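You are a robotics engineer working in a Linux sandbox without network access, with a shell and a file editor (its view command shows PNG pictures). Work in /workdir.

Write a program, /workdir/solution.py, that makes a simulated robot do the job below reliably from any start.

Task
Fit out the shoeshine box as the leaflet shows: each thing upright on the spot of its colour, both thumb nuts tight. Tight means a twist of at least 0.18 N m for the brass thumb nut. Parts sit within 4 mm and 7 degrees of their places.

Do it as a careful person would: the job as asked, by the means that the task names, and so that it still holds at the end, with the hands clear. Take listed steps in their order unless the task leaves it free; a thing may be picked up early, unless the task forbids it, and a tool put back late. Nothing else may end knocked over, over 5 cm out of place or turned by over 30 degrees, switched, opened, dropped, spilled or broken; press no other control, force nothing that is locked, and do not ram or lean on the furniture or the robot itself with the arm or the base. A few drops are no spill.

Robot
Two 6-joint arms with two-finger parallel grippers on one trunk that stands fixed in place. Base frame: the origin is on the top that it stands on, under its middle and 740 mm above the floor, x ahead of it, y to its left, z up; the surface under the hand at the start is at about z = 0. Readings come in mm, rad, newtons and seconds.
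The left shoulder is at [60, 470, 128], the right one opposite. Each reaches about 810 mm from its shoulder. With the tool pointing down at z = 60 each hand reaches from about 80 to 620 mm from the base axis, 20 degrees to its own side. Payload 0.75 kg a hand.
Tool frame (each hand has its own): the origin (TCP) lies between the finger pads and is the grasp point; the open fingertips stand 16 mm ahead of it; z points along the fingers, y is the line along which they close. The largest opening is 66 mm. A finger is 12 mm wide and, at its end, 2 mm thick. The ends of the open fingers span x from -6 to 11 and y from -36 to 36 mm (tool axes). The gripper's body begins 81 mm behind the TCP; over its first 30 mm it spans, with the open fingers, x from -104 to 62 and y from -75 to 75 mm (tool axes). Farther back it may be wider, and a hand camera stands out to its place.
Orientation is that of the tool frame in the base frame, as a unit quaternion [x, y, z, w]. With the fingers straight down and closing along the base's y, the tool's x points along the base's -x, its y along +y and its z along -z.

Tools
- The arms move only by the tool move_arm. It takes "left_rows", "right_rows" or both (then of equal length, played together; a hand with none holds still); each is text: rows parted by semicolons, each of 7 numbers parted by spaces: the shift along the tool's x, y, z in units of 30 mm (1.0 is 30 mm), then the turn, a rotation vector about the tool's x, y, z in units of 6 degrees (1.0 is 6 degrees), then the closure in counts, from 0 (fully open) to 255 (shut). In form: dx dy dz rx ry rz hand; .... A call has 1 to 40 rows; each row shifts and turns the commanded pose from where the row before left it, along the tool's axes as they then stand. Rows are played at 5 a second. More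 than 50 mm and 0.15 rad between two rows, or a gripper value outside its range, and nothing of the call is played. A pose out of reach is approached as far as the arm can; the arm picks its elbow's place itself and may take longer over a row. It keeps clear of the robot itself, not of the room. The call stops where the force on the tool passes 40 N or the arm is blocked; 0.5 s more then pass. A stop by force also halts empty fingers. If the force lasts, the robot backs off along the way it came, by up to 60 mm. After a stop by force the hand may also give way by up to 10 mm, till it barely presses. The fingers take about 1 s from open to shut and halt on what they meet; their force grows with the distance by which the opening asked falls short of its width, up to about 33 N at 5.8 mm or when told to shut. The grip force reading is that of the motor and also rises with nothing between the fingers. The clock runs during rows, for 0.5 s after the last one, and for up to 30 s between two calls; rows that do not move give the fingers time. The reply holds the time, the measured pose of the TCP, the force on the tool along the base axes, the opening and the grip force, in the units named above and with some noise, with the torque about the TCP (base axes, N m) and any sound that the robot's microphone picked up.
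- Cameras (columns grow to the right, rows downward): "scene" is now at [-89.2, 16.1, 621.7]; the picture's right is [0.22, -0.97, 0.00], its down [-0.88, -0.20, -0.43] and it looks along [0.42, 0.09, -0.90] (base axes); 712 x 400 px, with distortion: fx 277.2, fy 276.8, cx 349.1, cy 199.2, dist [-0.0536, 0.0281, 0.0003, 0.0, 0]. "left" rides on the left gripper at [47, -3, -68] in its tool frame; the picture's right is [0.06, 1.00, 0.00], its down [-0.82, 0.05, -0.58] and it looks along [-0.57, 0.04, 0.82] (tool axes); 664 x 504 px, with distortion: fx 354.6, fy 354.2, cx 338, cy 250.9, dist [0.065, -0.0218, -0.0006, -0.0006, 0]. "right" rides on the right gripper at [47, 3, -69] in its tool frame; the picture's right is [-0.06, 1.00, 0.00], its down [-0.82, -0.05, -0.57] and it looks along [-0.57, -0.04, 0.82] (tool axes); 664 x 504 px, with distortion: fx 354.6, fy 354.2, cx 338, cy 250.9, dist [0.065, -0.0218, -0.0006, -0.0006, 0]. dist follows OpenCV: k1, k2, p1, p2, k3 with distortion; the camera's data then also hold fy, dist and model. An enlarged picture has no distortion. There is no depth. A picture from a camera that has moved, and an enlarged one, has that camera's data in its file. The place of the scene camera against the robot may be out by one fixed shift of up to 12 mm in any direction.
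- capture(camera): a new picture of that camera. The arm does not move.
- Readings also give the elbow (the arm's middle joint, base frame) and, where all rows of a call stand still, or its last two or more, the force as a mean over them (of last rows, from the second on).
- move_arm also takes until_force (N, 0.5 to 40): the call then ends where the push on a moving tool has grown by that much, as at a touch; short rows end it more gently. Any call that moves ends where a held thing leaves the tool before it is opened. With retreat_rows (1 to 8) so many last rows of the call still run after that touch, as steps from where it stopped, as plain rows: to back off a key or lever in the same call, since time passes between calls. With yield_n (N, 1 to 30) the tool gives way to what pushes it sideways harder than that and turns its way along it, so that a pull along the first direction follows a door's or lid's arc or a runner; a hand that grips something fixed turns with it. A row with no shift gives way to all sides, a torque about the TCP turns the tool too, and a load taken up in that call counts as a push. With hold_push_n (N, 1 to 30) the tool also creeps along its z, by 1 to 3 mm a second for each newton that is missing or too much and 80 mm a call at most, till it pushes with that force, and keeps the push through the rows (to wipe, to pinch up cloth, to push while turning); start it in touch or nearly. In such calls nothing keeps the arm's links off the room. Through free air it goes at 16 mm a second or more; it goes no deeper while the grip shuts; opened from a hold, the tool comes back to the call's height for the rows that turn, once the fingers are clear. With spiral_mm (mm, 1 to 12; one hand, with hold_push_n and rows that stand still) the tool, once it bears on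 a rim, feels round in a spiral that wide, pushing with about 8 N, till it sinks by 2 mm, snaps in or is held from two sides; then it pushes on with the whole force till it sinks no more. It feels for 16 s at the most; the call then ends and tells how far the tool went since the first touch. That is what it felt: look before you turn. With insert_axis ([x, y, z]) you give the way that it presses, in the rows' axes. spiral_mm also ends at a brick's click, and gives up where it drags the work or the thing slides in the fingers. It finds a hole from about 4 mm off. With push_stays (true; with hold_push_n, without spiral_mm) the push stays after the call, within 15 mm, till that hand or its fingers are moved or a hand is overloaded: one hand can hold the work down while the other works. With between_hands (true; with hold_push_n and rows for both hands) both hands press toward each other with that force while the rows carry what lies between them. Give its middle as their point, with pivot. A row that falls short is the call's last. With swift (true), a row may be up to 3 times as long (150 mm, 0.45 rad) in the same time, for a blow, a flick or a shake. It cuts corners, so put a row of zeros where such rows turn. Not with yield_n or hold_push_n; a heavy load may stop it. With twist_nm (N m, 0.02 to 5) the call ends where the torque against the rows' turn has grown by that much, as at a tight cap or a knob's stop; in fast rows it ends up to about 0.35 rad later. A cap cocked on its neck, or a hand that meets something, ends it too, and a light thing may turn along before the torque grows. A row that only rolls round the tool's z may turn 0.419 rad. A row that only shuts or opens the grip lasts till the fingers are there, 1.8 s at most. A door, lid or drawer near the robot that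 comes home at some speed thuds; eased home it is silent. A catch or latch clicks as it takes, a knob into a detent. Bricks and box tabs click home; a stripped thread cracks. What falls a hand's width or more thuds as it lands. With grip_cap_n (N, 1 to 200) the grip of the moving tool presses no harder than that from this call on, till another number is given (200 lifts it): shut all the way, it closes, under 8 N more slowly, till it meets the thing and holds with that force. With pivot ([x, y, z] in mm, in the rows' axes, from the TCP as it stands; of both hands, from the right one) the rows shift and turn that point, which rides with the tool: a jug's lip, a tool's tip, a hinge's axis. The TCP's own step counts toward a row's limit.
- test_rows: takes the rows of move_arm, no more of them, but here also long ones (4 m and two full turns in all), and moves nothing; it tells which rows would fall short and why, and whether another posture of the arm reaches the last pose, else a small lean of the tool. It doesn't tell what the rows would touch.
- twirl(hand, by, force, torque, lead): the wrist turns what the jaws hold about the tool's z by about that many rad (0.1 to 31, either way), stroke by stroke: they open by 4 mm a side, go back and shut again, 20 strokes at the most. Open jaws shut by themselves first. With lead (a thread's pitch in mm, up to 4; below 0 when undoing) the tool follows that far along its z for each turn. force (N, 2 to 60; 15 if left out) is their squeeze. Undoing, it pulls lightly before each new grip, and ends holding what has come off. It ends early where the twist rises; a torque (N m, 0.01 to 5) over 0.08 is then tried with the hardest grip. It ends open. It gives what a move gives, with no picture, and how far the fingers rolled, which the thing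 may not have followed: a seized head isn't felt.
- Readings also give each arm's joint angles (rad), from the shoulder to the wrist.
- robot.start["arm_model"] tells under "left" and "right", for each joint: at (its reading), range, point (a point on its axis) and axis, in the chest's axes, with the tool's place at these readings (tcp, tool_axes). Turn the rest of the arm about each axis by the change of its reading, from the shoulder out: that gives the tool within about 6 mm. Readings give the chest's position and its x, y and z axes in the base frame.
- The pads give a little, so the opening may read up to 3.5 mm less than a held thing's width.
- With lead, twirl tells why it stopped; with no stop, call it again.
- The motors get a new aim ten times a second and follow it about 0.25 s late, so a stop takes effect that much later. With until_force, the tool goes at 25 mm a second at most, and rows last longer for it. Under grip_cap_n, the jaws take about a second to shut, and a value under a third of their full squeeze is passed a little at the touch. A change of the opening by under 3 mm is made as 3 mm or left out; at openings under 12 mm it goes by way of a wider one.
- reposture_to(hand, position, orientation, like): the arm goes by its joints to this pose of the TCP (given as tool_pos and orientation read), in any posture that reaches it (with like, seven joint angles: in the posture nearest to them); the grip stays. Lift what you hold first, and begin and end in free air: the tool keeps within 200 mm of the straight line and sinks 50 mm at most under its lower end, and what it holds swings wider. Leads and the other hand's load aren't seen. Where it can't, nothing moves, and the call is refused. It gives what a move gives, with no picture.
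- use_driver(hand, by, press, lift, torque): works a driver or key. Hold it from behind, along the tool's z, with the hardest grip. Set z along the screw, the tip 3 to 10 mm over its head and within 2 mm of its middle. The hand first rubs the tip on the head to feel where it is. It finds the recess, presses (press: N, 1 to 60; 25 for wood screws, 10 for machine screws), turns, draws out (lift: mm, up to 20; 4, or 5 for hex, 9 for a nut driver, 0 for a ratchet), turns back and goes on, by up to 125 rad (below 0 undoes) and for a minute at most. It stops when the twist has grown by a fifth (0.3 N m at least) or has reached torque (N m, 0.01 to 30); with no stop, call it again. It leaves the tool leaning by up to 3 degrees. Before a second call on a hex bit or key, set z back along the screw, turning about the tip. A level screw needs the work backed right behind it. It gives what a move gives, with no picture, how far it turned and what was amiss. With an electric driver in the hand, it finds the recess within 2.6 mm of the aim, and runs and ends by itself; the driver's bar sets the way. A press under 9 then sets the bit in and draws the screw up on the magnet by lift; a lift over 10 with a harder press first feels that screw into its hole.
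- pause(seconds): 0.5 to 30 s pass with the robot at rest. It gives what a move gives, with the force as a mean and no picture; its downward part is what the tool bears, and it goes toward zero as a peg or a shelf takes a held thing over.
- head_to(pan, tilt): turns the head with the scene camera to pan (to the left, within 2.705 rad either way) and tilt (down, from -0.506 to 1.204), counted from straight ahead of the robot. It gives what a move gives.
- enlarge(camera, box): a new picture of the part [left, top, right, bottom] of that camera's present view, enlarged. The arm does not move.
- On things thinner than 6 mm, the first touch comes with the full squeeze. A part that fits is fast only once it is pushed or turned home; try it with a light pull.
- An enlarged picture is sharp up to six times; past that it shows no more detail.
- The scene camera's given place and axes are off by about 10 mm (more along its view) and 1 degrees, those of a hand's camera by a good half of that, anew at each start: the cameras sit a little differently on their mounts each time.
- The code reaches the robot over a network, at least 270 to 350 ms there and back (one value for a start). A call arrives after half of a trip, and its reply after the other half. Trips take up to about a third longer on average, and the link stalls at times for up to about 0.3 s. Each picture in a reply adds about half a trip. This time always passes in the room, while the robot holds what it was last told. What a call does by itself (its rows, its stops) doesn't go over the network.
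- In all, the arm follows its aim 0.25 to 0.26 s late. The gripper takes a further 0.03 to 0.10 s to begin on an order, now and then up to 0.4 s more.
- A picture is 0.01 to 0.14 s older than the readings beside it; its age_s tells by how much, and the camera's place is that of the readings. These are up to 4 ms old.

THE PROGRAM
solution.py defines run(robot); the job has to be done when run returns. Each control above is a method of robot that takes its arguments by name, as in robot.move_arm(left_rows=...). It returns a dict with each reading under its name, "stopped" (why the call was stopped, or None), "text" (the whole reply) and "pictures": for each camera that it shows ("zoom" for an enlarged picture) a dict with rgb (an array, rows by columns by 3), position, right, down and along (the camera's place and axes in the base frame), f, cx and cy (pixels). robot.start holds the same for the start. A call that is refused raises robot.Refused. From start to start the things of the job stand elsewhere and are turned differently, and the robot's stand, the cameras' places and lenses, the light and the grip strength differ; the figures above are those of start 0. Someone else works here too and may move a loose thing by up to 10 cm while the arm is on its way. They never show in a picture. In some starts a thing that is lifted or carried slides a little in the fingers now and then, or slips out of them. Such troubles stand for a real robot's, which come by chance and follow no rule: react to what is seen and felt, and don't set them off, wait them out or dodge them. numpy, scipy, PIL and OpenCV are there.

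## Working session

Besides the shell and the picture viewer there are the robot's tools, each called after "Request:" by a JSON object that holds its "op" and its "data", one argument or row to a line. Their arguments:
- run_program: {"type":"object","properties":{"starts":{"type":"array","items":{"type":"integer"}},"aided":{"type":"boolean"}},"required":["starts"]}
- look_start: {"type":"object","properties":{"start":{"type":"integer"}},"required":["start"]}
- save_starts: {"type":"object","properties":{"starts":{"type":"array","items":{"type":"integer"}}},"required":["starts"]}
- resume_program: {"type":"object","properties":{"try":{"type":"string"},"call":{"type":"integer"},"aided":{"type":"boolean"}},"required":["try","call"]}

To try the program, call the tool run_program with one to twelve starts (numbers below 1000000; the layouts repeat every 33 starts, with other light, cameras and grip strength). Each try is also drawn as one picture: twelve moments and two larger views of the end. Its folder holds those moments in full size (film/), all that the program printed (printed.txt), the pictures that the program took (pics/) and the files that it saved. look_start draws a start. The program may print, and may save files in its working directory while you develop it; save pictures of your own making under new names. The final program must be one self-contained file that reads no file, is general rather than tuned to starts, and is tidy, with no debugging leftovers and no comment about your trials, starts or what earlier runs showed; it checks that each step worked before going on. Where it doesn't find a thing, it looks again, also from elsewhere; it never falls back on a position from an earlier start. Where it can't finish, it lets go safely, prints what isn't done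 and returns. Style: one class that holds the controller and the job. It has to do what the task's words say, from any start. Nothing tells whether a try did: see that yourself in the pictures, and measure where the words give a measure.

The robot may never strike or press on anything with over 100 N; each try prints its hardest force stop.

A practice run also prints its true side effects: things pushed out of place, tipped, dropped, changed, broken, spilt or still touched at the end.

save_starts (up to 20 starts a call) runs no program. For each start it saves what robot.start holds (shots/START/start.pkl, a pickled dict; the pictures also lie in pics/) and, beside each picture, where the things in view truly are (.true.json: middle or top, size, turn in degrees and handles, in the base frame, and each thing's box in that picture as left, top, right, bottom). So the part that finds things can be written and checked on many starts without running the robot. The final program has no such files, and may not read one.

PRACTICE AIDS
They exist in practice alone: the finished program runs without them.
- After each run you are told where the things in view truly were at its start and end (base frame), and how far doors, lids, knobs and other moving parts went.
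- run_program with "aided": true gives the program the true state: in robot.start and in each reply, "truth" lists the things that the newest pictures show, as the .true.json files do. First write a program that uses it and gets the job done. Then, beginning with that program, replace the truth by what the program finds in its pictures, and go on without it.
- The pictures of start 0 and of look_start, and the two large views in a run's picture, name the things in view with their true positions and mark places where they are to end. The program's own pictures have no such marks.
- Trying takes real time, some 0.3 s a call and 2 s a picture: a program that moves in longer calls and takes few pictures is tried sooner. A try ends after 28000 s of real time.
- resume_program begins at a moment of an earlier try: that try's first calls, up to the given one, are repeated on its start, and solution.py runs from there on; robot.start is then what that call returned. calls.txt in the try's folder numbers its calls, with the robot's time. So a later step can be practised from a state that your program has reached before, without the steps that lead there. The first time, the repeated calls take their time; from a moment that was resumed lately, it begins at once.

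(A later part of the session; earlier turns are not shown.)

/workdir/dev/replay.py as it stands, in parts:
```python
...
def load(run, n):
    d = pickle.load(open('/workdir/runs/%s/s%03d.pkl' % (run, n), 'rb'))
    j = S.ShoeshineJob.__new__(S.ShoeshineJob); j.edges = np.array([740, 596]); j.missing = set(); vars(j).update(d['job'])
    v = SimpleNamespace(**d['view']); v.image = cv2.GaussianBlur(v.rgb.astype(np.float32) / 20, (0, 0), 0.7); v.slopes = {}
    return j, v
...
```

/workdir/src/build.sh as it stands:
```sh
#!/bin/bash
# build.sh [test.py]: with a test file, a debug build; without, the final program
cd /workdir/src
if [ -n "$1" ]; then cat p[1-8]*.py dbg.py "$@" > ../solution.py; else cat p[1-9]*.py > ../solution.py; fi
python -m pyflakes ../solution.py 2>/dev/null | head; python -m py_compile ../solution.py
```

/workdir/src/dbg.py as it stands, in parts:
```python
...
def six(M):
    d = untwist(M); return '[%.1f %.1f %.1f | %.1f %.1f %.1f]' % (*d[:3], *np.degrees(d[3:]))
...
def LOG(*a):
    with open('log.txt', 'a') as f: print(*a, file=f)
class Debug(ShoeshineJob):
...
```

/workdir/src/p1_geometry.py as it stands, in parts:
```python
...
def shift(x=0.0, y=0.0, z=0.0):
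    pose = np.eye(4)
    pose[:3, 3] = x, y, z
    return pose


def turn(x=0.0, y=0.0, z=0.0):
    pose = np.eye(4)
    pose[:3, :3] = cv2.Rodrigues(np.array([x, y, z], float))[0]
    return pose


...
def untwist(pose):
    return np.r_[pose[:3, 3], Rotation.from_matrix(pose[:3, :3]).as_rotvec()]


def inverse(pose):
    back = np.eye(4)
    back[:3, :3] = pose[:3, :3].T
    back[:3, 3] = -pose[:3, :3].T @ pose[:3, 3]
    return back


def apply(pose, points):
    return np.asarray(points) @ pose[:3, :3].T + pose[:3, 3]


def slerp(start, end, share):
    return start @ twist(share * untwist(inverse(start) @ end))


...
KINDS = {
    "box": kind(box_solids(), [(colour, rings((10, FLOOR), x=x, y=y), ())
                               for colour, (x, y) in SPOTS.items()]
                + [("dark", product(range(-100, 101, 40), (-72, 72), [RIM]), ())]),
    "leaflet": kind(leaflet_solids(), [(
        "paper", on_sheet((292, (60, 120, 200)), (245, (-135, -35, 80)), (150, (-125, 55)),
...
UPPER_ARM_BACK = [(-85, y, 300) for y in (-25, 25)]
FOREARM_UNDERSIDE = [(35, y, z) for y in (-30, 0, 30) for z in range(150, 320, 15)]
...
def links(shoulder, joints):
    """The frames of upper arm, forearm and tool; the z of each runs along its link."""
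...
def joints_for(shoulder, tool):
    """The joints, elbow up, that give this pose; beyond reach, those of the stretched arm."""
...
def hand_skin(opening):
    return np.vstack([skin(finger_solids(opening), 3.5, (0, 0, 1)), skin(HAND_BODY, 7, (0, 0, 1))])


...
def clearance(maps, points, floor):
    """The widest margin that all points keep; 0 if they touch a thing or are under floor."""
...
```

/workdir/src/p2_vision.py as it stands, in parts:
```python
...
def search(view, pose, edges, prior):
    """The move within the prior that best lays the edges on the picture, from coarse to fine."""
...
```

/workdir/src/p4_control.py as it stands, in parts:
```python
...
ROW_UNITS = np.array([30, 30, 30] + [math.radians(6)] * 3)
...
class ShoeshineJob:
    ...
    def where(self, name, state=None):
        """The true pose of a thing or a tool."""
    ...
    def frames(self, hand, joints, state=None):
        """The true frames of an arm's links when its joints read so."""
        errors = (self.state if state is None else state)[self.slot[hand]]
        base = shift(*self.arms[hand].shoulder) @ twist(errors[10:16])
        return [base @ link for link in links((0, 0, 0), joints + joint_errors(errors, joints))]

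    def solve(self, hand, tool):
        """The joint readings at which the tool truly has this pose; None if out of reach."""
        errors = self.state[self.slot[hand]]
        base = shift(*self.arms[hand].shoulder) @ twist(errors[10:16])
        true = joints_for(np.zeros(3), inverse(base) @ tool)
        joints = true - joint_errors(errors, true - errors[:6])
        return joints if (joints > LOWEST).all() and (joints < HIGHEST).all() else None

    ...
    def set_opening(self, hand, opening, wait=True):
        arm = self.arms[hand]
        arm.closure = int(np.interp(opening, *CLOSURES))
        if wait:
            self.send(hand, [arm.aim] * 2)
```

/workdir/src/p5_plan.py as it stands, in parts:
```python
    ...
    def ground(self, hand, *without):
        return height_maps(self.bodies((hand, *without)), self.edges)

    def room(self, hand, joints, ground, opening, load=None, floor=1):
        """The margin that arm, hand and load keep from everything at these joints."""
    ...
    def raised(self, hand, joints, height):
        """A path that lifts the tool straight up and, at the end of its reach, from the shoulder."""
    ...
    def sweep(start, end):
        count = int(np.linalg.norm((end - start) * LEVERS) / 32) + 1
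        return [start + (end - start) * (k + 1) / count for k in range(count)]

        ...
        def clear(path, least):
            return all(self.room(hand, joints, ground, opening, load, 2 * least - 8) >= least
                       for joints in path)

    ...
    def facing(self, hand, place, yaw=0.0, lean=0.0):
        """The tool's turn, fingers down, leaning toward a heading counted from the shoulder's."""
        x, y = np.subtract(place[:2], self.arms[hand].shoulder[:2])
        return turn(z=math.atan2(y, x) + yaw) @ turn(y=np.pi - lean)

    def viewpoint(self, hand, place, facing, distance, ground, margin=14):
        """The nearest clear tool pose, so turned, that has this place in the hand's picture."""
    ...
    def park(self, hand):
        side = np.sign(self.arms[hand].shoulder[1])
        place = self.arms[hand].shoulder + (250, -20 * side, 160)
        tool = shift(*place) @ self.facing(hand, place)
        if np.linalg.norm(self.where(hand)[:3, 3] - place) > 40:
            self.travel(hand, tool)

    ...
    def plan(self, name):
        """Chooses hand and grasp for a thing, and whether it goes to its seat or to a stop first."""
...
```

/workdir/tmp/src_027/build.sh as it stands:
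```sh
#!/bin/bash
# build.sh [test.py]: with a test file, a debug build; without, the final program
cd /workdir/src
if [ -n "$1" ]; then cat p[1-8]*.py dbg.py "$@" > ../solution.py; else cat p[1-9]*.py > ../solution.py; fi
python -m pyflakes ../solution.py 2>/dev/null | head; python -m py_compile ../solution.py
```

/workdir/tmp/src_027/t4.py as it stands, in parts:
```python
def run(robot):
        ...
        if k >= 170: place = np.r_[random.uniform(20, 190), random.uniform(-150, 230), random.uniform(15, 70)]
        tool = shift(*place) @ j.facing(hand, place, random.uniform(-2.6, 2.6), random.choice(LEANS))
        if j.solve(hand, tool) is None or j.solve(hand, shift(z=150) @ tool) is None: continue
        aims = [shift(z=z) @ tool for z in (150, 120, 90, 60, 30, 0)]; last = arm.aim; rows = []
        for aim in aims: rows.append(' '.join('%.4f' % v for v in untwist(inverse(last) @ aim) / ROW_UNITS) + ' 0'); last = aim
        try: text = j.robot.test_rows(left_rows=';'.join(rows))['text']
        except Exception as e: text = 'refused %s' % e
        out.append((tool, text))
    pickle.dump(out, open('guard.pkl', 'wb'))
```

View /workdir/tmp/g.jpg

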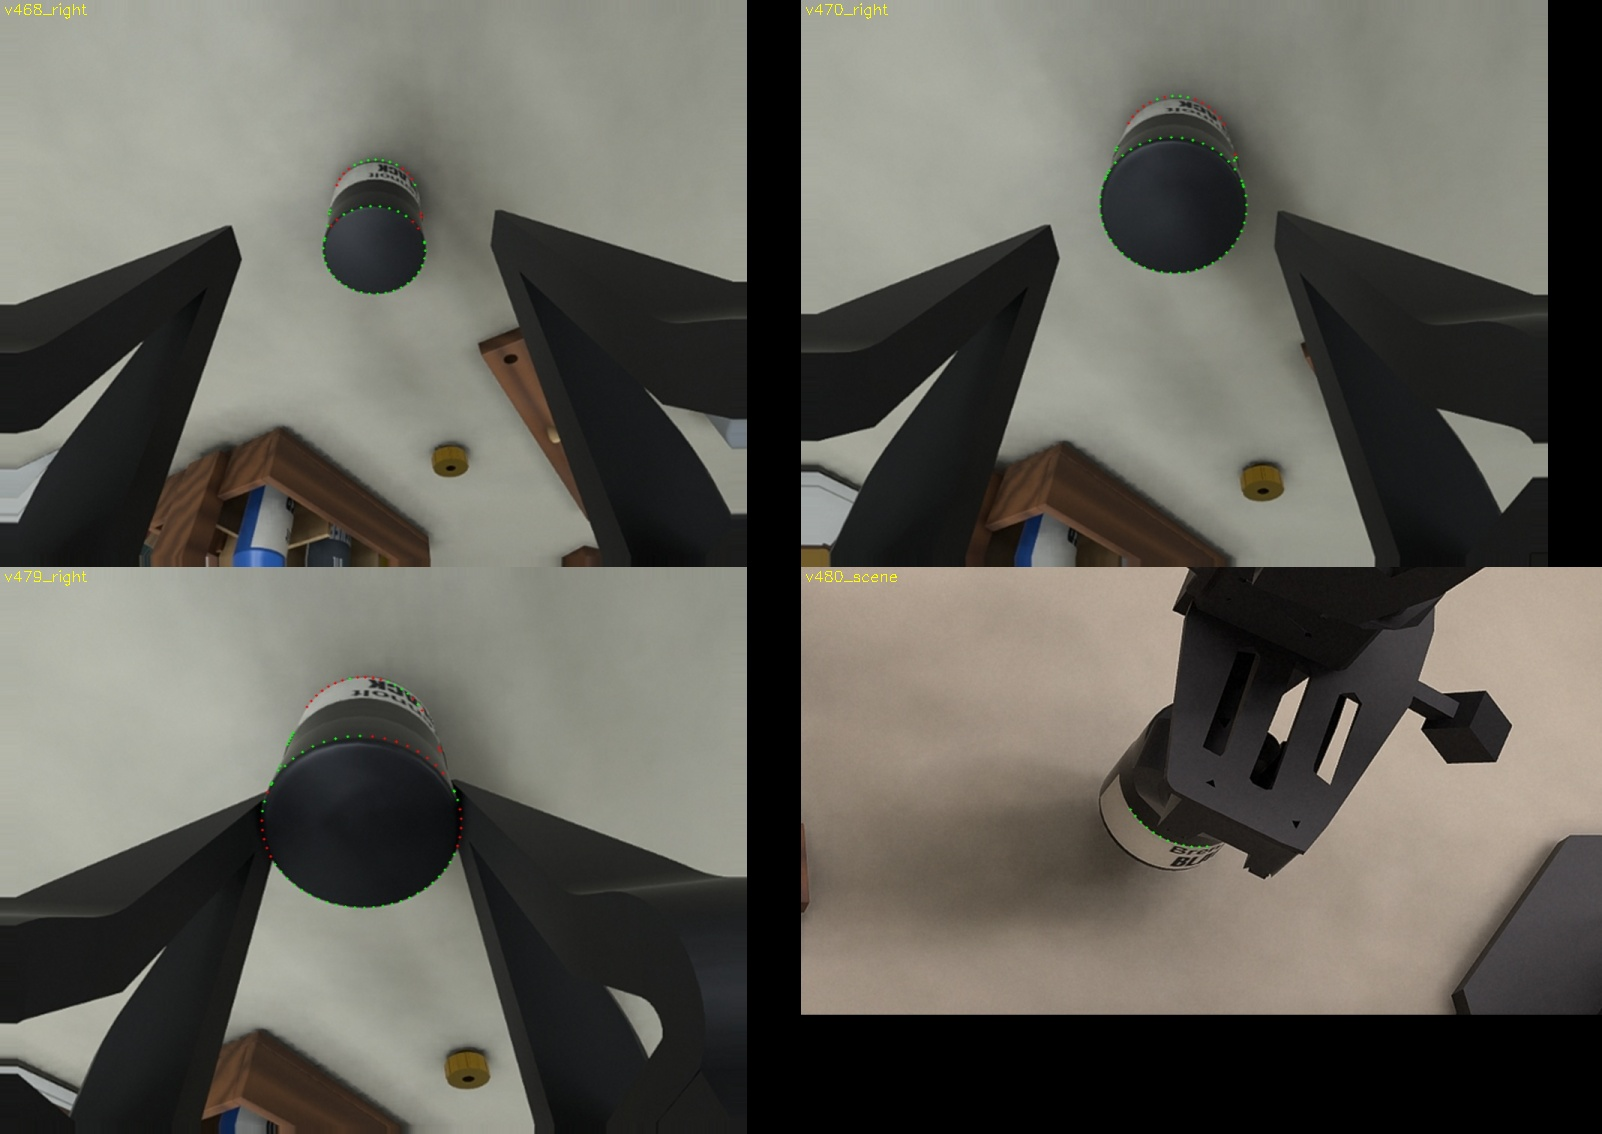

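```bash
cd /workdir; cat > dev/d1.py <<'E'
import sys; sys.path.insert(0,'/workdir/dev')
from replay import *
j,v=load('032_start1',193); name='short divider 2'; hand='left'
j.failures.clear()
p=j.plan(name); print(p.hand,p.cost,six(p.grasp)); print(j.edges, six(j.where('holder')), six(j.where(name)))
place = apply(j.where(name), (0, 0, KINDS[name].top / 2)); ground=j.ground(hand)
tool=j.viewpoint(hand,place,j.facing(hand,place,0,0.1),190,ground); print(six(tool)); goal=j.solve(hand,tool); print('goal',goal,'now',j.arms[hand].joints)
for jj in (j.arms[hand].joints,goal):
    for h in (0, 30, 60, 100, 140, 190, 250):
        path=j.raised(hand,jj,h); print(h,path[-1],[j.room(hand,q,ground,66) for q in path])
for q in j.sweep(j.arms[hand].joints,goal):
    up,fo,t=j.frames(hand,q); print(q,t[:3,3],[clearance(ground,p,1) for p in (apply(up,UPPER_ARM_BACK),apply(fo,FOREARM_UNDERSIDE),apply(t,hand_skin(66)))], apply(up,UPPER_ARM_BACK)[0])
E
python dev/d1.py; sed -n '/PLAN short divider . right/,$p' runs/032_start30/log.txt | grep -v "sees box: True" | cut -c1-230 | head -48
```

```text
left 2.043831191790487 [-38.4 0.0 38.8 | 0.0 180.0 0.0]
[752 588] [220.5 297.6 0.0 | -0.0 -0.0 -59.6] [190.3 279.9 12.0 | -0.0 -0.0 -59.6]
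== 81 t182 PLAN short divider 2 right cost 3.1 direct True grasp [31.1 -0.0 40.7 | -169.7 0.0 60.0]
   84 right sees short divider 2: True  0.96 n115 s1.1   OFF -5.7 -1.0 -0.0 yaw -0.1
   86 right sees short divider 2: True  1.00 n113 s0.5   OFF -5.9 -0.7 -0.0 yaw -0.1
  92 align 3.2/-1.3(1) 2.0/-11.1(-2) 0.9/-6.4(-0) 1.3/-10.8(-1) 1.8/-5.7(-1) 0.7/-6.6(-1)
  95 lower True 0.7/22.4(-1) 2.7/17.5(3) 1.8/7.1(3) 0.9/-0.9(2) f [-1.4, -0.9, 2.0]
  96 opening 0.0 -> 3.9 force 28.1
   98 right sees short divider 2: True  0.94 n42 s1.2   OFF -5.7 -2.7 0.3 yaw -0.1
  in hand [24.0 0.3 24.0 | 60.4 0.1 169.5] opening 3.9
   101 right sees short divider 2: True  0.99 n34 s4.3 [2.3 0.0 -3.0 | -0.0 -4.0 -0.0]  OFF -4.6 -1.4 0.7 yaw 0.3
  in hand [23.6 0.3 25.3 | 66.3 0.1 167.3] opening 3.9
   102 scene sees short divider 2: True  0.94 n131 s3.3 [-1.5 -0.1 -0.2 | -0.1 -0.0 -0.2]  OFF -5.8 -1.3 0.3 yaw 0.1
  104 align 2.8/0.2(2) 0.7/-0.3(2)
   105 right sees short divider 2: True  1.00 n42 s0.8   OFF -6.2 -0.7 -0.2 yaw 0.2
  in hand [24.8 0.2 25.6 | -66.2 0.0 -167.3] opening 3.9
   106 scene sees short divider 2: True  0.97 n144 s0.8   OFF -6.3 -0.7 -0.1 yaw 0.1
  108 shuffle 1.0/-3.3 f [0.2, 0.2, 0.4]
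   109 right sees short divider 2: True  1.00 n33 s0.3   OFF -6.4 -1.6 0.3 yaw -0.6
  in hand [24.7 0.2 25.6 | -66.2 0.1 -167.2] opening 3.9
   110 scene sees short divider 2: True  0.99 n141 s0.4   OFF -6.5 -1.5 0.5 yaw -0.6
  112 shuffle 0.7/-1.5 f [-2.2, -1.1, 0.4]
   113 right sees short divider 2: True  0.99 n38 s0.5   OFF -5.7 -1.6 -0.2 yaw 0.4
  in hand [24.8 0.3 25.6 | -66.1 0.1 -167.3] opening 3.9
   114 scene sees short divider 2: True  1.00 n126 s1.0   OFF -5.8 -1.5 0.8 yaw 0.2
  115 shuffle 0.8/-1.6 f [-6.2, -3.9, -0.1]
   116 right sees short divider 2: True  1.00 n35 s0.8   OFF -5.5 -1.5 0.5 yaw 0.3
  in hand [24.9 0.2 25.6 | -66.0 -0.2 -167.2] opening 3.9
   117 scene sees short divider 2: True  0.99 n125 s0.8   OFF -6.7 -1.4 0.5 yaw 0.2
  118 shuffle 0.6/1.0 f [-0.6, -0.4, 1.9]
  120 lower True 0.6/3.0(2) 0.5/1.5(2) 0.4/0.1(4) f [-0.2, -0.7, 4.1]
  121 opening 13.0 -> 14.0 force 0.1
   124 right sees short divider 2: True  0.95 n74 s0.8   OFF -7.5 -1.0 0.1 yaw -0.8
DONE short divider 2 [0.3 -0.0 -0.9 | -0.2 -0.4 -180.0]
== 125 t310 PLAN short divider 1 right cost 3.7 direct True grasp [40.1 -0.0 40.7 | -169.7 0.0 60.0]
   127 right sees short divider 1: True  1.00 n81 s0.8   OFF -5.8 -1.0 0.0 yaw -0.1
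   129 right sees short divider 1: True  1.00 n98 s0.3   OFF -5.9 -1.1 -0.0 yaw -0.1
  135 align 1.8/0.8(1) 2.1/-6.7(0) 1.2/-7.6(-1) 1.7/-8.1(-1) 1.0/-6.6(-1) 0.7/-5.0(-0)
  138 lower True 0.7/24.0(-0) 1.4/15.3(2) 1.7/9.7(3) 0.3/0.8(1) f [-1.4, -4.8, 0.6]
  139 opening 0.0 -> 3.9 force 28.3
   141 right sees short divider 1: True  0.91 n58 s0.6   OFF -5.7 -1.8 0.5 yaw -0.7
  in hand [33.3 0.1 26.5 | -60.0 -0.3 -169.4] opening 3.9
   144 right sees short divider 1: False  0.44 n62 s1.7 [1.2 -0.1 -0.3 | -0.0 -1.1 -0.1] // 0.65 n48 s4.7 [16.1 -0.2 -8.9 | 0.2 -18.9 -0.0] // 0.54 n43 s2.5 [20.7 0.4 -15.0 | 0.4 -26.5 -0.4]  OFF 3.4 -0.2 32.1 yaw -0.8
   145 scene sees short divider 1: None    OFF 4.4 -0.2 32.1 yaw -0.8
TROUBLE 145 the short divider 1 has turned in the fingers
RECOVER 145
   149 right sees short divider 1: True  0.77 n47 s1.9 [6.3 -0.4 -3.0 | 1.3 -14.3 0.9] // 0.62 n45 s1.7 [5.6 0.4 -1.4 | 1.4 -13.7 0.3] // 0.71 n41 s1.3 [6.4 0.5 -5.3 | 1.3 -15.8 0.2]  OFF 3.0 0.2 29.3 yaw 0.1
  in hand [33.5 0.6 21.9 | 80.4 1.7 159.9] opening 3.9
   150 scene sees short divider 1: False  0.39 n33 s5.5 [0.7 -1.4 -18.4 | -0.8 -16.0 0.8] // 0.32 n31 s3.1 [4.3 -2.0 -15.9 | -0.2 -15.5 1.5]  OFF 3.3 0.2 29.6 yaw 0.1
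  152 align 1.9/3.5(6) 0.8/1.0(4)Traceback (most recent call last):
  File "/workdir/dev/d1.py", line 7, in <module>
    tool=j.viewpoint(hand,place,j.facing(hand,place,0,0.1),190,ground); print(six(tool)); goal=j.solve(hand,tool); print('goal',goal,'now',j.arms[hand].joints)
                                                                              ~~~^^^^^^
  File "/workdir/solution.py", line 1751, in six
    d = untwist(M); return '[%.1f %.1f %.1f | %.1f %.1f %.1f]' % (*d[:3], *np.degrees(d[3:]))
  File "/workdir/solution.py", line 43, in untwist
    return np.r_[pose[:3, 3], Rotation.from_matrix(pose[:3, :3]).as_rotvec()]
                 ~~~~^^^^^^^
TypeError: 'NoneType' object is not subscriptable
```

```bash
cd /workdir; cat > dev/d1.py <<'E'
import sys; sys.path.insert(0,'/workdir/dev')
from replay import *
j,v=load('032_start1',193); name='short divider 2'; hand='left'
j.failures.clear()
p=j.plan(name); print(p.hand,p.cost,six(p.grasp)); print(j.edges, six(j.where('holder')), six(j.where(name)))
place = apply(j.where(name), (0, 0, KINDS[name].top / 2)); ground=j.ground(hand)
facing=j.where(name)@p.grasp; facing[:3,3]=0
sight = j.arms[hand].mount @ turn(x=0.15)
for f in [facing]+[j.facing(hand, place, yaw, lean) for yaw, lean in ((0, 0.1), (0, 0.35), (0.9, 0.3), (-0.9, 0.3), (0, 0.6))]:
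  for back in (190,250):
    tool = shift(*place) @ f @ shift(*-apply(sight, (0, 0, back))); q=j.solve(hand,tool)
    if q is None: print('unreach'); continue
    up,fo,t=j.frames(hand,q); print(q,t[:3,3],[clearance(ground,p,1) for p in (apply(up,UPPER_ARM_BACK),apply(fo,FOREARM_UNDERSIDE),apply(t,hand_skin(66)))], apply(up,UPPER_ARM_BACK)[0])
E
python dev/d1.py; ls runs | head -40; ls runs/029* runs/028_start0 2>/dev/null | head -20
```

```text
left 2.043831191790487 [-38.4 0.0 38.8 | 0.0 180.0 0.0]
[752 588] [220.5 297.6 0.0 | -0.0 -0.0 -59.6] [190.3 279.9 12.0 | -0.0 -0.0 -59.6]
[-0.97 -0.33  2.18  0.02  1.32  0.11] [169.98 310.87 135.75] [0, 40, 40] [-58.79 599.31 386.04]
[-0.97 -0.46  2.08  0.02  1.55  0.11] [155.05 333.08 189.44] [0, 40, 40] [-77.77 626.37 360.15]
[-0.98 -0.44  2.26  0.02  1.25  0.02] [162.24 317.48 131.6 ] [0, 40, 40] [-71.97 624.06 365.04]
[-1.   -0.59  2.17  0.03  1.49  0.  ] [142.83 342.83 182.39] [0, 40, 40] [-87.93 655.07 330.74]
[-0.99 -0.74  2.48  0.03  1.08  0.  ] [149.41 336.19 116.98] [0, 40, 14] [-103.83  676.5   294.37]
[-1.05 -0.96  2.39  0.05  1.39 -0.05] [123.46 371.09 158.31] [0, 40, 26] [-106.89  711.47  232.42]
[-1.54 -0.33  2.27  0.34  1.22 -1.55] [125.06 282.57 120.35] [40, 40, 40] [ 29.4  644.7  384.87]
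[-1.76 -0.37  2.14  0.32  1.45 -1.71] [ 83.7  283.79 163.8 ] [40, 40, 40] [ 70.66 657.29 377.55]
[-0.4  -0.35  2.28 -0.29  1.23  1.61] [207.7  342.9  120.35] [40, 40, 40] [-114.45  518.68  382.41]
[-0.17 -0.4   2.16 -0.27  1.46  1.77] [218.28 382.9  163.8 ] [40, 40, 40] [-133.91  479.88  372.73]
[-1.04 -1.1   2.69  0.07  0.98 -0.06] [139.03 351.33  97.2 ] [0, 40, 0] [-114.82  719.97  191.08]
unreach
002_start1
004_start10
005_start0
006_start21
007_start21
008_start21
008_start5
009_start21
009_start5
010_start21
011_start0
011_start21
012_start0
013_start0
014_start0
014_start21
015_start0
015_start21
016_start0
016_start21
017_start0
017_start21
018_start0
019_start0
019_start21
020_start0
020_start2
020_start21
020_start3
021_start3
022_start3
023_start2
024_start2
025_start2
026_start2
027_start0
027_start11
027_start13
027_start15
027_start3
runs/028_start0:
calls.txt
film
film.png
log.txt
pics
printed.txt
solution.py
```

```bash
cd /workdir; cat > src/t9.py <<'E'
def run(robot):
    j = Debug(robot); hand = 'left'; arm = j.arms[hand]; out = []
    j.park(hand); j.set_opening(hand, 20)
    for head in (0.0, -0.9):
      for z in (20, 60, 110, 170):
        for lean in (-0.45, 0, 0.4):
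          for spin in (0, 1.5, -1.5, 2.8):
            if head and (z != 60 or lean): continue
            def at(r): return shift(*arm.shoulder[:2]) @ turn(z=head) @ shift(r, 0, z) @ turn(y=np.pi - lean) @ turn(z=spin)
            now = arm.aim; first = at(270)
            aims = [slerp(now, first, k / 3) for k in (1, 2, 3)] + [at(r) for r in range(264, 47, -6)]
            rows = []
            for a in aims:
                rows.append(' '.join('%.4f' % v for v in untwist(inverse(now) @ a) / ROW_UNITS) + ' %d' % arm.closure); now = a
            r = robot.test_rows(left_rows=';'.join(rows))
            out.append((head, z, lean, spin, aims, {k: v for k, v in r.items() if k != 'pictures'}))
            LOG(head, z, lean, spin, r['text'][:600].replace('\n', ' / '))
    pickle.dump((arm.shoulder, out), open('guard.pkl', 'wb'))
E
src/build.sh t9.py
```

```text
(no output)
```

Request:
{"op": "run_program", "data": {
  "starts": [0]
}}

```text
start 0: the program ran to its end; ended at 29 s after 54 calls; force stops 0; side effects: none; picture: runs/033_start0/film.png
truly, at the start (base frame, mm): shoeshine box middle [297.0, 81.0, 74.0], turned -83.0 degrees; long divider middle [266.0, 369.0, 34.0], turned -100.0 degrees; short divider middle [197.0, 380.0, 34.0], turned -100.0 degrees; short divider middle [231.0, 374.0, 34.0], turned -100.0 degrees; blue cleaner bottle middle [386.0, -298.0, 48.0], turned 89.0 degrees; white whitener bottle middle [352.0, -358.0, 48.0], turned -14.0 degrees; yellow dauber brush middle [231.0, -120.0, 39.0], turned 125.0 degrees; black cream jar middle [139.0, -281.0, 28.0], turned -74.0 degrees; red cream jar middle [179.0, -206.0, 28.0], turned 151.0 degrees; green cream jar middle [271.0, -255.0, 28.0], turned 126.0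 degrees; bridge bar middle [144.0, 42.0, 12.0], turned -90.0 degrees; green footrest middle [433.0, 331.0, 11.0], turned 42.0 degrees; brass thumb nut middle [255.0, -382.0, 8.0], turned -102.0 degrees; brass thumb nut middle [495.0, -344.0, 8.0], turned 14.0 degrees; leaflet middle [573.0, -40.0, 133.0], turned -91.0 degrees; wooden divider holder middle [231.0, 374.0, 13.0], turned -100.0 degrees
truly, at the end (base frame, mm): shoeshine box middle [297.0, 81.0, 74.0], turned -83.0 degrees; long divider middle [266.0, 369.0, 34.0], turned -100.0 degrees; short divider middle [197.0, 380.0, 34.0], turned -100.0 degrees; short divider middle [231.0, 374.0, 34.0], turned -100.0 degrees; blue cleaner bottle middle [386.0, -298.0, 48.0], turned 89.0 degrees; white whitener bottle middle [352.0, -358.0, 48.0], turned -14.0 degrees; yellow dauber brush middle [231.0, -120.0, 39.0], turned 125.0 degrees; black cream jar middle [139.0, -281.0, 28.0], turned -74.0 degrees; red cream jar middle [179.0, -206.0, 28.0], turned 151.0 degrees; green cream jar middle [271.0, -255.0, 28.0], turned 126.0 degrees; bridge bar middle [144.0, 42.0, 12.0], turned -90.0 degrees; green footrest middle [433.0, 331.0, 11.0], turned 42.0 degrees; brass thumb nut middle [255.0, -382.0, 8.0], turned -102.0 degrees; brass thumb nut middle [495.0, -344.0, 8.0], turned 14.0 degrees; wooden divider holder middle [231.0, 374.0, 13.0], turned -100.0 degrees; leaflet middle [573.0, -40.0, 133.0], turned -91.0 degrees
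```

```bash
cd /workdir; head -4 runs/033_start0/log.txt | cut -c1-700; python - <<'E'
import pickle
sh,out=pickle.load(open('runs/033_start0/guard.pkl','rb')); print(out[0][5].keys()); print(out[0][5]['text'][:1500])
E
```

```text
  2 opening 20.0 -> 20.4 force 0.1
0.0 20 -0.45 0 left hand would fall short: row 29, 30, 31, 32, 33, 34, 35, 36, 37, 38, 39, 40 (row 29: the arm would meet the robot's body; short by 4.0 mm and 0.0 rad; no clear posture reaches the last pose from here)
0.0 20 -0.45 1.5 left hand would fall short: row 28, 29, 30, 31, 32, 33, 34, 35, 36, 37, 38, 39, 40 (row 28: the arm would meet the robot's body; short by 6.0 mm and 0.0 rad; no clear posture reaches the last pose from here)
0.0 20 -0.45 -1.5 left hand would fall short: row 28, 29, 30, 31, 32, 33, 34, 35, 36, 37, 38, 39, 40 (row 28: the arm would meet the robot's body; short by 5.0 mm and 0.0 rad; no clear posture reaches the last pose from here)
dict_keys(['stopped', 'text', 'left hand would fall short'])
left hand would fall short: row 29, 30, 31, 32, 33, 34, 35, 36, 37, 38, 39, 40 (row 29: the arm would meet the robot's body; short by 4.0 mm and 0.0 rad; no clear posture reaches the last pose from here)
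```

```bash
cd /workdir; cat > dev/guard.py <<'E'
import sys,re; sys.path.insert(0,'/workdir/dev')
from replay import *
sh,out=pickle.load(open('runs/033_start0/guard.pkl','rb'))
from scipy.spatial import cKDTree
for head,z,lean,spin,aims,r in out:
    m=re.search(r"\(row (\d+): ([^;]*); short by ([\d.]+)",r['text'])
    if not m: print(head,z,lean,spin,r['text'][:100]); continue
    row=int(m[1]); a=aims[row-1]; rr=math.dist(a[:2,3],sh[:2])+float(m[3])
    a=a.copy(); d=(a[:2,3]-sh[:2]); a[:2,3]=sh[:2]+d/np.linalg.norm(d)*rr
    q=joints_for(sh,a); P=apply(a,hand_skin(20))-np.r_[sh[:2],0]; rad=np.hypot(P[:,0],P[:,1])
    up=links(sh,q)[0]; U=apply(inverse(up),apply(a,hand_skin(20))); du=np.hypot(U[:,0],U[:,1])[(U[:,2]>0)&(U[:,2]<306)]
    print(head,z,lean,spin,'r %.0f'%rr,m[2][:32],'q',q[1:3],q[4].round(2),'minrad by z:',[round(rad[(P[:,2]>a0)&(P[:,2]<=b0)].min(initial=999)) for a0,b0 in ((-9,25),(25,90),(90,175),(175,400))],'upper %.0f'%du.min(initial=999))
E
python dev/guard.py
```

```text
0.0 20 -0.45 0 r 118 the arm would meet the robot's b q [0.05 2.41] 1.13 minrad by z: [104, 108, 93, 158] upper 101
0.0 20 -0.45 1.5 r 126 the arm would meet the robot's b q [0.08 2.38] 1.13 minrad by z: [109, 109, 94, 166] upper 94
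0.0 20 -0.45 -1.5 r 125 the arm would meet the robot's b q [0.08 2.39] 1.13 minrad by z: [108, 108, 91, 165] upper 91
0.0 20 -0.45 2.8 r 123 the arm would meet the robot's b q [0.07 2.39] 1.13 minrad by z: [112, 113, 61, 76] upper 59
0.0 20 0 0 r 137 the arm would meet the robot's b q [-0.28  2.59] 0.83 minrad by z: [124, 112, 75, 105] upper 111
0.0 20 0 1.5 r 148 the arm would meet the robot's b q [-0.23  2.56] 0.81 minrad by z: [128, 111, 72, 116] upper 119
0.0 20 0 -1.5 r 147 the arm would meet the robot's b q [-0.24  2.56] 0.81 minrad by z: [127, 110, 71, 115] upper 118
0.0 20 0 2.8 r 158 the arm would meet the robot's b q [-0.19  2.53] 0.8 minrad by z: [144, 123, 45, 111] upper 50
0.0 20 0.4 0 r 196 the arm would meet the robot's b q [-0.3   2.67] 0.36 minrad by z: [180, 101, 96, 81] upper 101
0.0 20 0.4 1.5 r 215 the arm would meet the robot's b q [-0.21  2.62] 0.33 minrad by z: [184, 105, 102, 99] upper 114
0.0 20 0.4 -1.5 r 215 the arm would meet the robot's b q [-0.21  2.62] 0.33 minrad by z: [184, 104, 102, 99] upper 114
0.0 20 0.4 2.8 r 256 the arm would meet the robot's b q [-0.05  2.49] 0.3 minrad by z: [235, 107, 96, 125] upper 129
0.0 60 -0.45 0 r 124 the arm would meet the robot's b q [-0.06  2.33] 1.32 minrad by z: [999, 110, 99, 113] upper 100
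0.0 60 -0.45 1.5 r 126 the arm would meet the robot's b q [-0.05  2.33] 1.32 minrad by z: [999, 109, 94, 99] upper 96
0.0 60 -0.45 -1.5 r 125 the arm would meet the robot's b q [-0.06  2.33] 1.32 minrad by z: [999, 108, 91, 98] upper 93
0.0 60 -0.45 2.8 r 122 the arm would meet the robot's b q [-0.07  2.34] 1.32 minrad by z: [999, 111, 98, 60] upper 64
0.0 60 0 0 r 127 the arm would meet the robot's b q [-0.47  2.53] 1.08 minrad by z: [999, 108, 65, 95] upper 107
0.0 60 0 1.5 r 140 the arm would meet the robot's b q [-0.4  2.5] 1.05 minrad by z: [999, 109, 64, 108] upper 69
0.0 60 0 -1.5 r 138 the arm would meet the robot's b q [-0.41  2.5 ] 1.05 minrad by z: [999, 107, 62, 106] upper 68
0.0 60 0 2.8 r 136 the arm would meet the robot's b q [-0.42  2.51] 1.06 minrad by z: [999, 111, 26, 26] upper 33
0.0 60 0.4 0 r 145 the arm would meet the robot's b q [-0.78  2.7 ] 0.83 minrad by z: [999, 109, 50, 30] upper 82
0.0 60 0.4 1.5 r 162 the arm would meet the robot's b q [-0.66  2.66] 0.74 minrad by z: [999, 110, 49, 46] upper 94
0.0 60 0.4 -1.5 r 164 the arm would meet the robot's b q [-0.65  2.66] 0.73 minrad by z: [999, 112, 51, 48] upper 96
0.0 60 0.4 2.8 r 196 the arm would meet the robot's b q [-0.46  2.59] 0.62 minrad by z: [999, 150, 38, 66] upper 107
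0.0 110 -0.45 0 r 80 the arm would meet the robot's b q [-0.35  2.35] 1.59 minrad by z: [999, 999, 66, 55] upper 77
0.0 110 -0.45 1.5 r 82 the arm would meet the robot's b q [-0.34  2.35] 1.59 minrad by z: [999, 999, 65, 51] upper 70
0.0 110 -0.45 -1.5 r 83 the arm would meet the robot's b q [-0.34  2.35] 1.59 minrad by z: [999, 999, 66, 50] upper 71
0.0 110 -0.45 2.8 r 76 the arm would meet the robot's b q [-0.37  2.36] 1.6 minrad by z: [999, 999, 65, 20] upper 55
0.0 110 0 0 r 75 the arm would meet the robot's b q [-0.82  2.48] 1.48 minrad by z: [999, 999, 52, 13] upper 48
0.0 110 0 1.5 r 79 the arm would meet the robot's b q [-0.8   2.48] 1.47 minrad by z: [999, 999, 42, 3] upper 51
0.0 110 0 -1.5 r 80 the arm would meet the robot's b q [-0.79  2.47] 1.46 minrad by z: [999, 999, 43, 4] upper 48
0.0 110 0 2.8 r 73 the arm would meet the robot's b q [-0.83  2.48] 1.49 minrad by z: [999, 999, 42, 1] upper 30
0.0 110 0.4 0 r 86 the arm would meet the robot's b q [-1.21  2.59] 1.36 minrad by z: [999, 999, 2, 3] upper 22
0.0 110 0.4 1.5 r 116 the arm would meet the robot's b q [-1.03  2.57] 1.2 minrad by z: [999, 999, 6, 3] upper 34
0.0 110 0.4 -1.5 r 116 the arm would meet the robot's b q [-1.03  2.57] 1.2 minrad by z: [999, 999, 6, 3] upper 31
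0.0 110 0.4 2.8 r 156 the arm would meet the robot's b q [-0.79  2.53] 1.01 minrad by z: [999, 999, 17, 13] upper 30
0.0 170 -0.45 0 every row is in reach
0.0 170 -0.45 1.5 every row is in reach
0.0 170 -0.45 -1.5 every row is in reach
0.0 170 -0.45 2.8 every row is in reach
0.0 170 0 0 every row is in reach
0.0 170 0 1.5 every row is in reach
0.0 170 0 -1.5 every row is in reach
0.0 170 0 2.8 every row is in reach
0.0 170 0.4 0 r 77 the arm can't take that pose fro q [-1.16  2.38] 2.33 minrad by z: [999, 999, 62, 4] upper 11
0.0 170 0.4 1.5 r 81 the arm can't take that pose fro q [-1.15  2.38] 1.51 minrad by z: [999, 999, 51, 1] upper 74
0.0 170 0.4 -1.5 r 79 the arm can't take that pose fro q [-1.16  2.38] 1.52 minrad by z: [999, 999, 49, 1] upper 71
0.0 170 0.4 2.8 r 84 joint 6 at its end (1 is at the  q [-1.14  2.38] 1.5 minrad by z: [999, 999, 65, 1] upper 52
-0.9 60 0 0 r 129 the arm would meet the robot's b q [-0.46  2.52] 1.07 minrad by z: [999, 110, 67, 97] upper 109
-0.9 60 0 1.5 r 143 the arm would meet the robot's b q [-0.39  2.49] 1.04 minrad by z: [999, 112, 67, 111] upper 72
-0.9 60 0 -1.5 r 141 the arm would meet the robot's b q [-0.4   2.49] 1.05 minrad by z: [999, 110, 65, 109] upper 70
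-0.9 60 0 2.8 r 308 joint 6 at its end (1 is at the  q [0.2  1.97] 0.98 minrad by z: [999, 282, 193, 193] upper 175
```

```bash
cd /workdir; for r in runs/032_start{1,14,17,25,9,12} runs/028_start0; do echo "== $r"; awk '/PLAN (brush|white|blue|green|red|black)/{g=$0; sub(/.*PLAN /,"",g); sub(/direct /,"",g)} / align /{a=$NF} / lower /{l=$0; sub(/.* lower /,"",l); sub(/ f \[.*/,"",l); n=split(l,A," "); l=A[n]} /^(DONE|MISPLACED) (brush|white|blue|green|red|black)/{d=$0; sub(/\|.*/,"",d); print g " align " a " lower " l " " d}' $r/log.txt | sed 's/grasp \[[^|]*|//; s/ bottle//g; s/ jar//g'; tail -1 $r/log.txt | grep -oP "brush.*black [\d.]+"; done
```

```text
== runs/032_start1
brush right cost 9.0 True  128.3 -98.5 29.4] align 0.8/-0.2(1) lower 0.2/-0.5(1) DONE brush [-0.4 -1.0 -1.1 
white right cost 8.9 True  -0.0 -154.2 -0.0] align 0.5/-0.6(1) lower 0.3/-0.6(4) DONE white [0.3 0.1 0.4 
blue right cost 0.2 True  -46.6 173.9 0.0] align 1.1/-1.4(0) lower 0.9/-0.7(4) DONE blue [-0.2 -0.6 -0.3 
green right cost 4.5 True  -133.2 76.9 47.1] align 0.8/1.1(0) lower 1.1/0.3(3) DONE green [-2.1 0.7 0.6 
red right cost 1.7 True  -61.9 149.4 10.6] align 0.9/-2.4(0) lower 0.6/-0.1(3) DONE red [-0.1 1.2 0.8 
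black right cost 5.6 True  -68.9 166.3 0.0] align 0.2/0.0(0) lower 0.5/-2.5(3) DONE black [0.6 -0.2 -1.2 
brush 2.8, white 1.9, blue 3.7, green 2.2, red 1.1, black 2.7
== runs/032_start14
brush right cost 0.2 True  -23.5 178.5 0.0] align 0.7/-0.1(2) lower 0.4/-0.6(4) DONE brush [-0.1 0.2 -1.2 
white right cost 0.3 True  -44.1 164.7 3.8] align 0.4/-2.4(-1) lower 0.4/0.3(0) DONE white [-0.4 -0.8 -0.4 
blue right cost 0.7 True  -61.9 149.4 10.6] align 1.0/0.1(1) lower 0.6/-0.5(1) DONE blue [-0.8 0.3 -0.3 
green right cost 0.7 True  -46.6 173.9 0.0] align 0.3/0.1(1) lower 1.0/-0.3(6) DONE green [-2.0 -1.6 0.0 
red right cost 0.3 True  -44.1 164.7 3.8] align 0.6/-0.4(1) lower 0.7/-0.9(1) DONE red [0.5 -1.2 -0.2 
black right cost 1.0 True  103.3 -134.6 11.4] align 1.0/-0.7(0) lower 2.0/-0.0(2) DONE black [-0.3 0.2 0.9 
brush 1.8, white 2.8, blue 1.2, green 3.0, red 2.3, black 2.3
== runs/032_start17
brush left cost 1.0 True  39.2 146.3 -10.2] align 0.6/-0.3(2) lower 2.3/-0.2(3) DONE brush [1.5 2.4 -1.1 
white left cost 1.6 True  94.3 122.9 -24.6] align 0.6/1.1(1) lower 2.5/-0.5(3) DONE white [0.4 2.0 -0.5 
blue left cost 0.3 True  90.0 155.9 -0.0] align 0.5/1.3(-0) lower 2.5/0.2(8) DONE blue [1.2 1.6 -0.4 
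green right cost 11.0 True  78.3 -135.7 17.9] align 1.1/0.1(-0) lower 3.5/0.5(8) MISPLACED green [-2.7 3.6 0.0 
green left cost 3.1 True  -179.4 0.0 15.3] align 0.8/-0.7(1) lower 0.9/-0.6(0) DONE green [1.1 0.2 -1.2 
red right cost 1.9 True  -94.3 122.9 24.6] align 1.1/-2.2(-1) lower 3.4/0.4(4) MISPLACED red [-3.1 0.9 1.9 
red left cost 1.2 True  68.9 166.3 -0.0] align 0.7/0.5(1) lower 1.1/0.2(8) DONE red [0.4 -0.0 0.3 
black left cost 1.8 True  76.7 132.9 -20.0] align 0.6/-0.3(1) lower 1.0/0.3(1) DONE black [0.1 0.6 -0.1 
brush 2.5, white 3.5, blue 3.7, green 1.1, red 2.3, black 1.1
== runs/032_start25
brush right cost 0.2 True  -109.6 142.8 0.0] align 0.8/0.4(2) lower 1.1/-0.1(7) DONE brush [-0.3 0.7 0.4 
white right cost 0.6 True  -61.9 149.4 10.6] align 0.7/-0.2(0) lower 1.8/-0.1(6) DONE white [-1.9 1.7 0.0 
blue right cost 1.4 True  -110.9 110.9 28.9] align 0.6/-2.5(0) lower 0.9/0.3(2) DONE blue [-0.3 1.3 0.0 
green right cost 0.7 True  0.0 180.0 0.0] align 1.0/0.0(1) lower 0.8/0.0(8) DONE green [-0.0 1.0 0.2 
red right cost 0.7 True  0.0 170.3 0.0] align 0.8/-0.3(2) lower 1.3/-0.1(6) DONE red [-0.7 -0.5 0.8 
black left cost 0.7 True  23.5 178.5 -0.0] align 0.6/-1.3(1) lower 1.5/0.0(2) DONE black [1.1 1.0 -1.9 
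brush 1.1, white 3.6, blue 2.9, green 1.1, red 2.0, black 2.0
== runs/032_start9
brush right cost 1.5 True  39.2 146.3 -10.2] align 0.5/-1.0(-0) lower 3.9/0.6(6) MISPLACED brush [2.7 -2.1 -0.7 
brush left cost 0.4 True  -180.0 0.0 0.0] align 1.2/-1.3(2) lower 0.5/-1.1(2) DONE brush [-0.6 -1.5 -0.2 
white right cost 0.5 True  -61.9 149.4 10.6] align 1.0/0.6(0) lower 1.6/-0.2(2) DONE white [1.3 1.0 0.9 
blue right cost 0.2 True  -90.0 155.9 0.0] align 0.8/-0.3(0) lower 1.2/-0.3(5) DONE blue [1.2 -0.6 0.7 
green left cost 2.0 True  166.3 68.9 -0.0] align 1.1/-2.3(1) lower 1.0/-0.2(1) DONE green [1.0 0.2 -0.4 
red left cost 1.5 True  61.9 149.4 -10.6] align 0.4/-0.7(1) lower 1.9/-1.0(5) DONE red [0.1 -0.3 0.3 
black right cost 3.6 True  -127.3 127.3 0.0] align 0.8/-0.5(2) lower 0.9/-1.0(4) MISPLACED black [3.3 0.2 0.4 
black left cost 12.0 True  -104.8 104.8 37.1] align 0.9/-1.3(1) lower 0.6/-0.0(1) DONE black [2.5 1.6 0.7 
brush 2.0, white 1.5, blue 1.1, green 1.2, red 2.6, black 1.1
== runs/032_start12
brush right cost 0.2 True  0.0 180.0 0.0] align 0.7/-0.4(2) lower 0.6/-0.0(5) DONE brush [-0.1 1.5 -0.1 
white right cost 0.3 True  22.2 168.9 -1.9] align 0.3/-1.0(0) lower 0.5/0.2(0) DONE white [-0.6 1.4 -0.5 
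blue right cost 1.2 True  -40.1 -149.6 -9.2] align 0.9/0.4(0) lower 1.5/-0.0(1) DONE blue [1.5 0.7 0.0 
green right cost 0.4 True  64.4 -155.4 7.1] align 0.6/-0.5(-0) lower 2.4/0.1(12) MISPLACED green [-2.7 2.8 -0.8 
green right cost 1.0 True  64.4 -155.4 7.1] align 1.1/-0.7(2) lower 2.7/0.4(13) DONE green [-2.2 2.4 -0.2 
red right cost 0.5 True  -44.1 164.7 3.8] align 1.0/-0.9(0) lower 1.4/0.2(5) DONE red [-0.3 0.2 0.5 
black right cost 1.1 True  -99.6 129.9 17.1] align 0.8/0.9(-0) lower 1.3/0.2(1) DONE black [0.0 0.3 1.2 
brush 6.5!!, white 3.0, blue 5.9!!, green 13.0!!, red 9.9!!, black 6.5
== runs/028_start0
```

```bash
cd /workdir; sed -n '/RECOVER 145/,$p' runs/032_start30/log.txt | grep -v "sees box: True" | cut -c1-210 | sed -n '5,75p' | grep -vE "seeks|NOT FOUND" | head -60
```

```text
  152 align 1.9/3.5(6) 0.8/1.0(4)
   153 right sees short divider 1: False  0.56 n31 s1.5 [-0.6 -0.3 -3.5 | -0.2 -3.4 0.2] // 0.60 n42 s2.2 [2.3 -0.3 -0.6 | -0.7 -5.8 -0.0] // 0.44 n75 s3.3 [4.3 -3.1 -4.0 | -4.7 -15.2 1.3]  OFF -6.4 -1.1 28.3 y
   154 scene sees short divider 1: False  0.30 n103 s4.9 [8.7 6.1 -9.1 | 7.1 -16.5 -0.4] // 0.38 n114 s3.4 [-11.8 -5.7 -26.9 | 0.3 -10.4 2.4]  OFF -6.4 -1.1 28.3 yaw -0.5
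   157 right sees short divider 1: True  0.74 n61 s1.8 [9.2 -2.8 -13.1 | -1.4 -9.1 1.4] // 0.76 n49 s1.0 [3.3 -0.2 0.3 | -0.2 5.2 -0.3] // 0.21 n89 s2.6 [-15.5 4.6 33.4 | -0.4 31.6 -4.2]  OFF -5.6 -6.2 14.2 yaw
  in hand [29.7 1.9 30.7 | 92.6 -1.0 152.5] opening 3.9
   157 right sees holder: True  0.85 n427 s7.7 [0.9 -2.8 0.1 | -0.1 -0.0 -2.1] // 0.85 n422 s1.7 [1.2 -2.9 0.2 | -0.0 -0.0 -2.5]  OFF -5.8 -1.1 0.0 yaw -0.7
   158 scene sees holder: True  0.84 n577 s2.3 [-1.0 0.9 0.2 | 0.0 -0.0 0.0] // 0.85 n574 s0.4 [-1.1 1.1 -0.0 | 0.0 -0.0 0.1]  OFF -5.4 -1.3 0.0 yaw -0.6
   158 scene sees short divider 1: True  0.86 n149 s5.3 [-1.8 0.5 -9.5 | -0.3 -7.4 -0.4] // 0.95 n153 s3.3 [-3.2 1.3 -10.9 | -0.2 -8.5 -1.1]  OFF -5.6 -1.4 2.1 yaw -0.4
  161 lower True 0.0/12.3(4) 0.2/6.5(4) 0.6/2.0(4) 0.6/-2.4(5) f [-1.1, -2.6, 5.4]
  162 opening 13.0 -> 14.0 force 0.0
RECOVER 171
  172 opening 20.0 -> 19.9 force 0.0
  174 opening 66.0 -> 66.1 force 0.0
   177 right sees right fingers: True  1.00 n89 s0.7   
   179 right sees right fingers: True  1.00 n87 s0.6   
   181 right sees right fingers: True  1.00 n90 s0.5   
   183 right sees right fingers: True  0.98 n86 s0.5   
   186 left sees left fingers: True  0.99 n84 s0.7   
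   186 left sees short divider 1: True  0.81 n27 s5.5 [-34.1 58.9 -0.1 | 0.0 -0.1 7.6]  OFF 209.0 -551.2 -14.0 yaw -11.5
== 187 t479 PLAN short divider 1 right cost 0.5 direct True grasp [29.4 -0.0 38.8 | -180.0 0.0 0.0]
   189 right sees short divider 1: True  0.71 n120 s5.2 [-2.8 0.4 -0.0 | -0.2 0.1 7.2] // 0.74 n120 s3.7 [-4.2 0.2 -0.3 | -0.2 0.0 7.2]  OFF 212.6 -552.5 -14.0 yaw -4.3
   191 right sees short divider 1: False  0.55 n76 s2.1 [0.0 1.4 0.6 | 0.1 0.1 -0.1] // 0.59 n135 s1.3 [-0.2 1.3 0.5 | -0.0 0.0 1.3]  OFF 212.6 -552.5 -14.0 yaw -4.3
TROUBLE 191 the short divider 1 is not where it was
RECOVER 191
  192 opening 23.6 -> 23.8 force 0.1
  194 opening 66.0 -> 66.1 force 0.0
RECOVER 201
   203 right sees right fingers: True  1.00 n89 s0.4   
   205 right sees right fingers: True  0.99 n88 s0.3   
   207 right sees right fingers: True  1.00 n88 s0.3   
   209 right sees right fingers: True  0.97 n88 s0.2   
   212 left sees left fingers: True  0.99 n84 s0.5   
   212 left sees short divider 1: True  0.74 n34 s4.4 [0.3 -40.1 -0.2 | 0.0 -0.1 -8.1]  OFF 217.5 -555.6 -14.0 yaw 0.0
== 213 t558 PLAN short divider 1 right cost 0.5 direct True grasp [-32.1 0.0 40.0 | 0.0 170.3 0.0]
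   215 right sees short divider 1: False  0.59 n110 s2.1 [1.0 0.3 0.4 | -0.1 0.0 -2.4] // 0.58 n110 s2.5 [-11.4 1.3 0.2 | 0.1 -0.0 -2.7]  OFF 217.5 -555.6 -14.0 yaw 0.0
   217 right sees short divider 1: False  0.36 n153 s3.5 [0.4 3.6 0.3 | -0.0 0.1 -4.2] // 0.39 n144 s2.2 [4.6 3.1 -0.1 | 0.0 0.0 -4.3]  OFF 217.5 -555.6 -14.0 yaw 0.0
TROUBLE 217 the short divider 1 is not where it was
RECOVER 217
RECOVER 224
   226 right sees right fingers: True  1.00 n88 s0.3   
   228 right sees right fingers: True  1.00 n88 s0.2   
   230 right sees right fingers: True  1.00 n89 s0.2   
```

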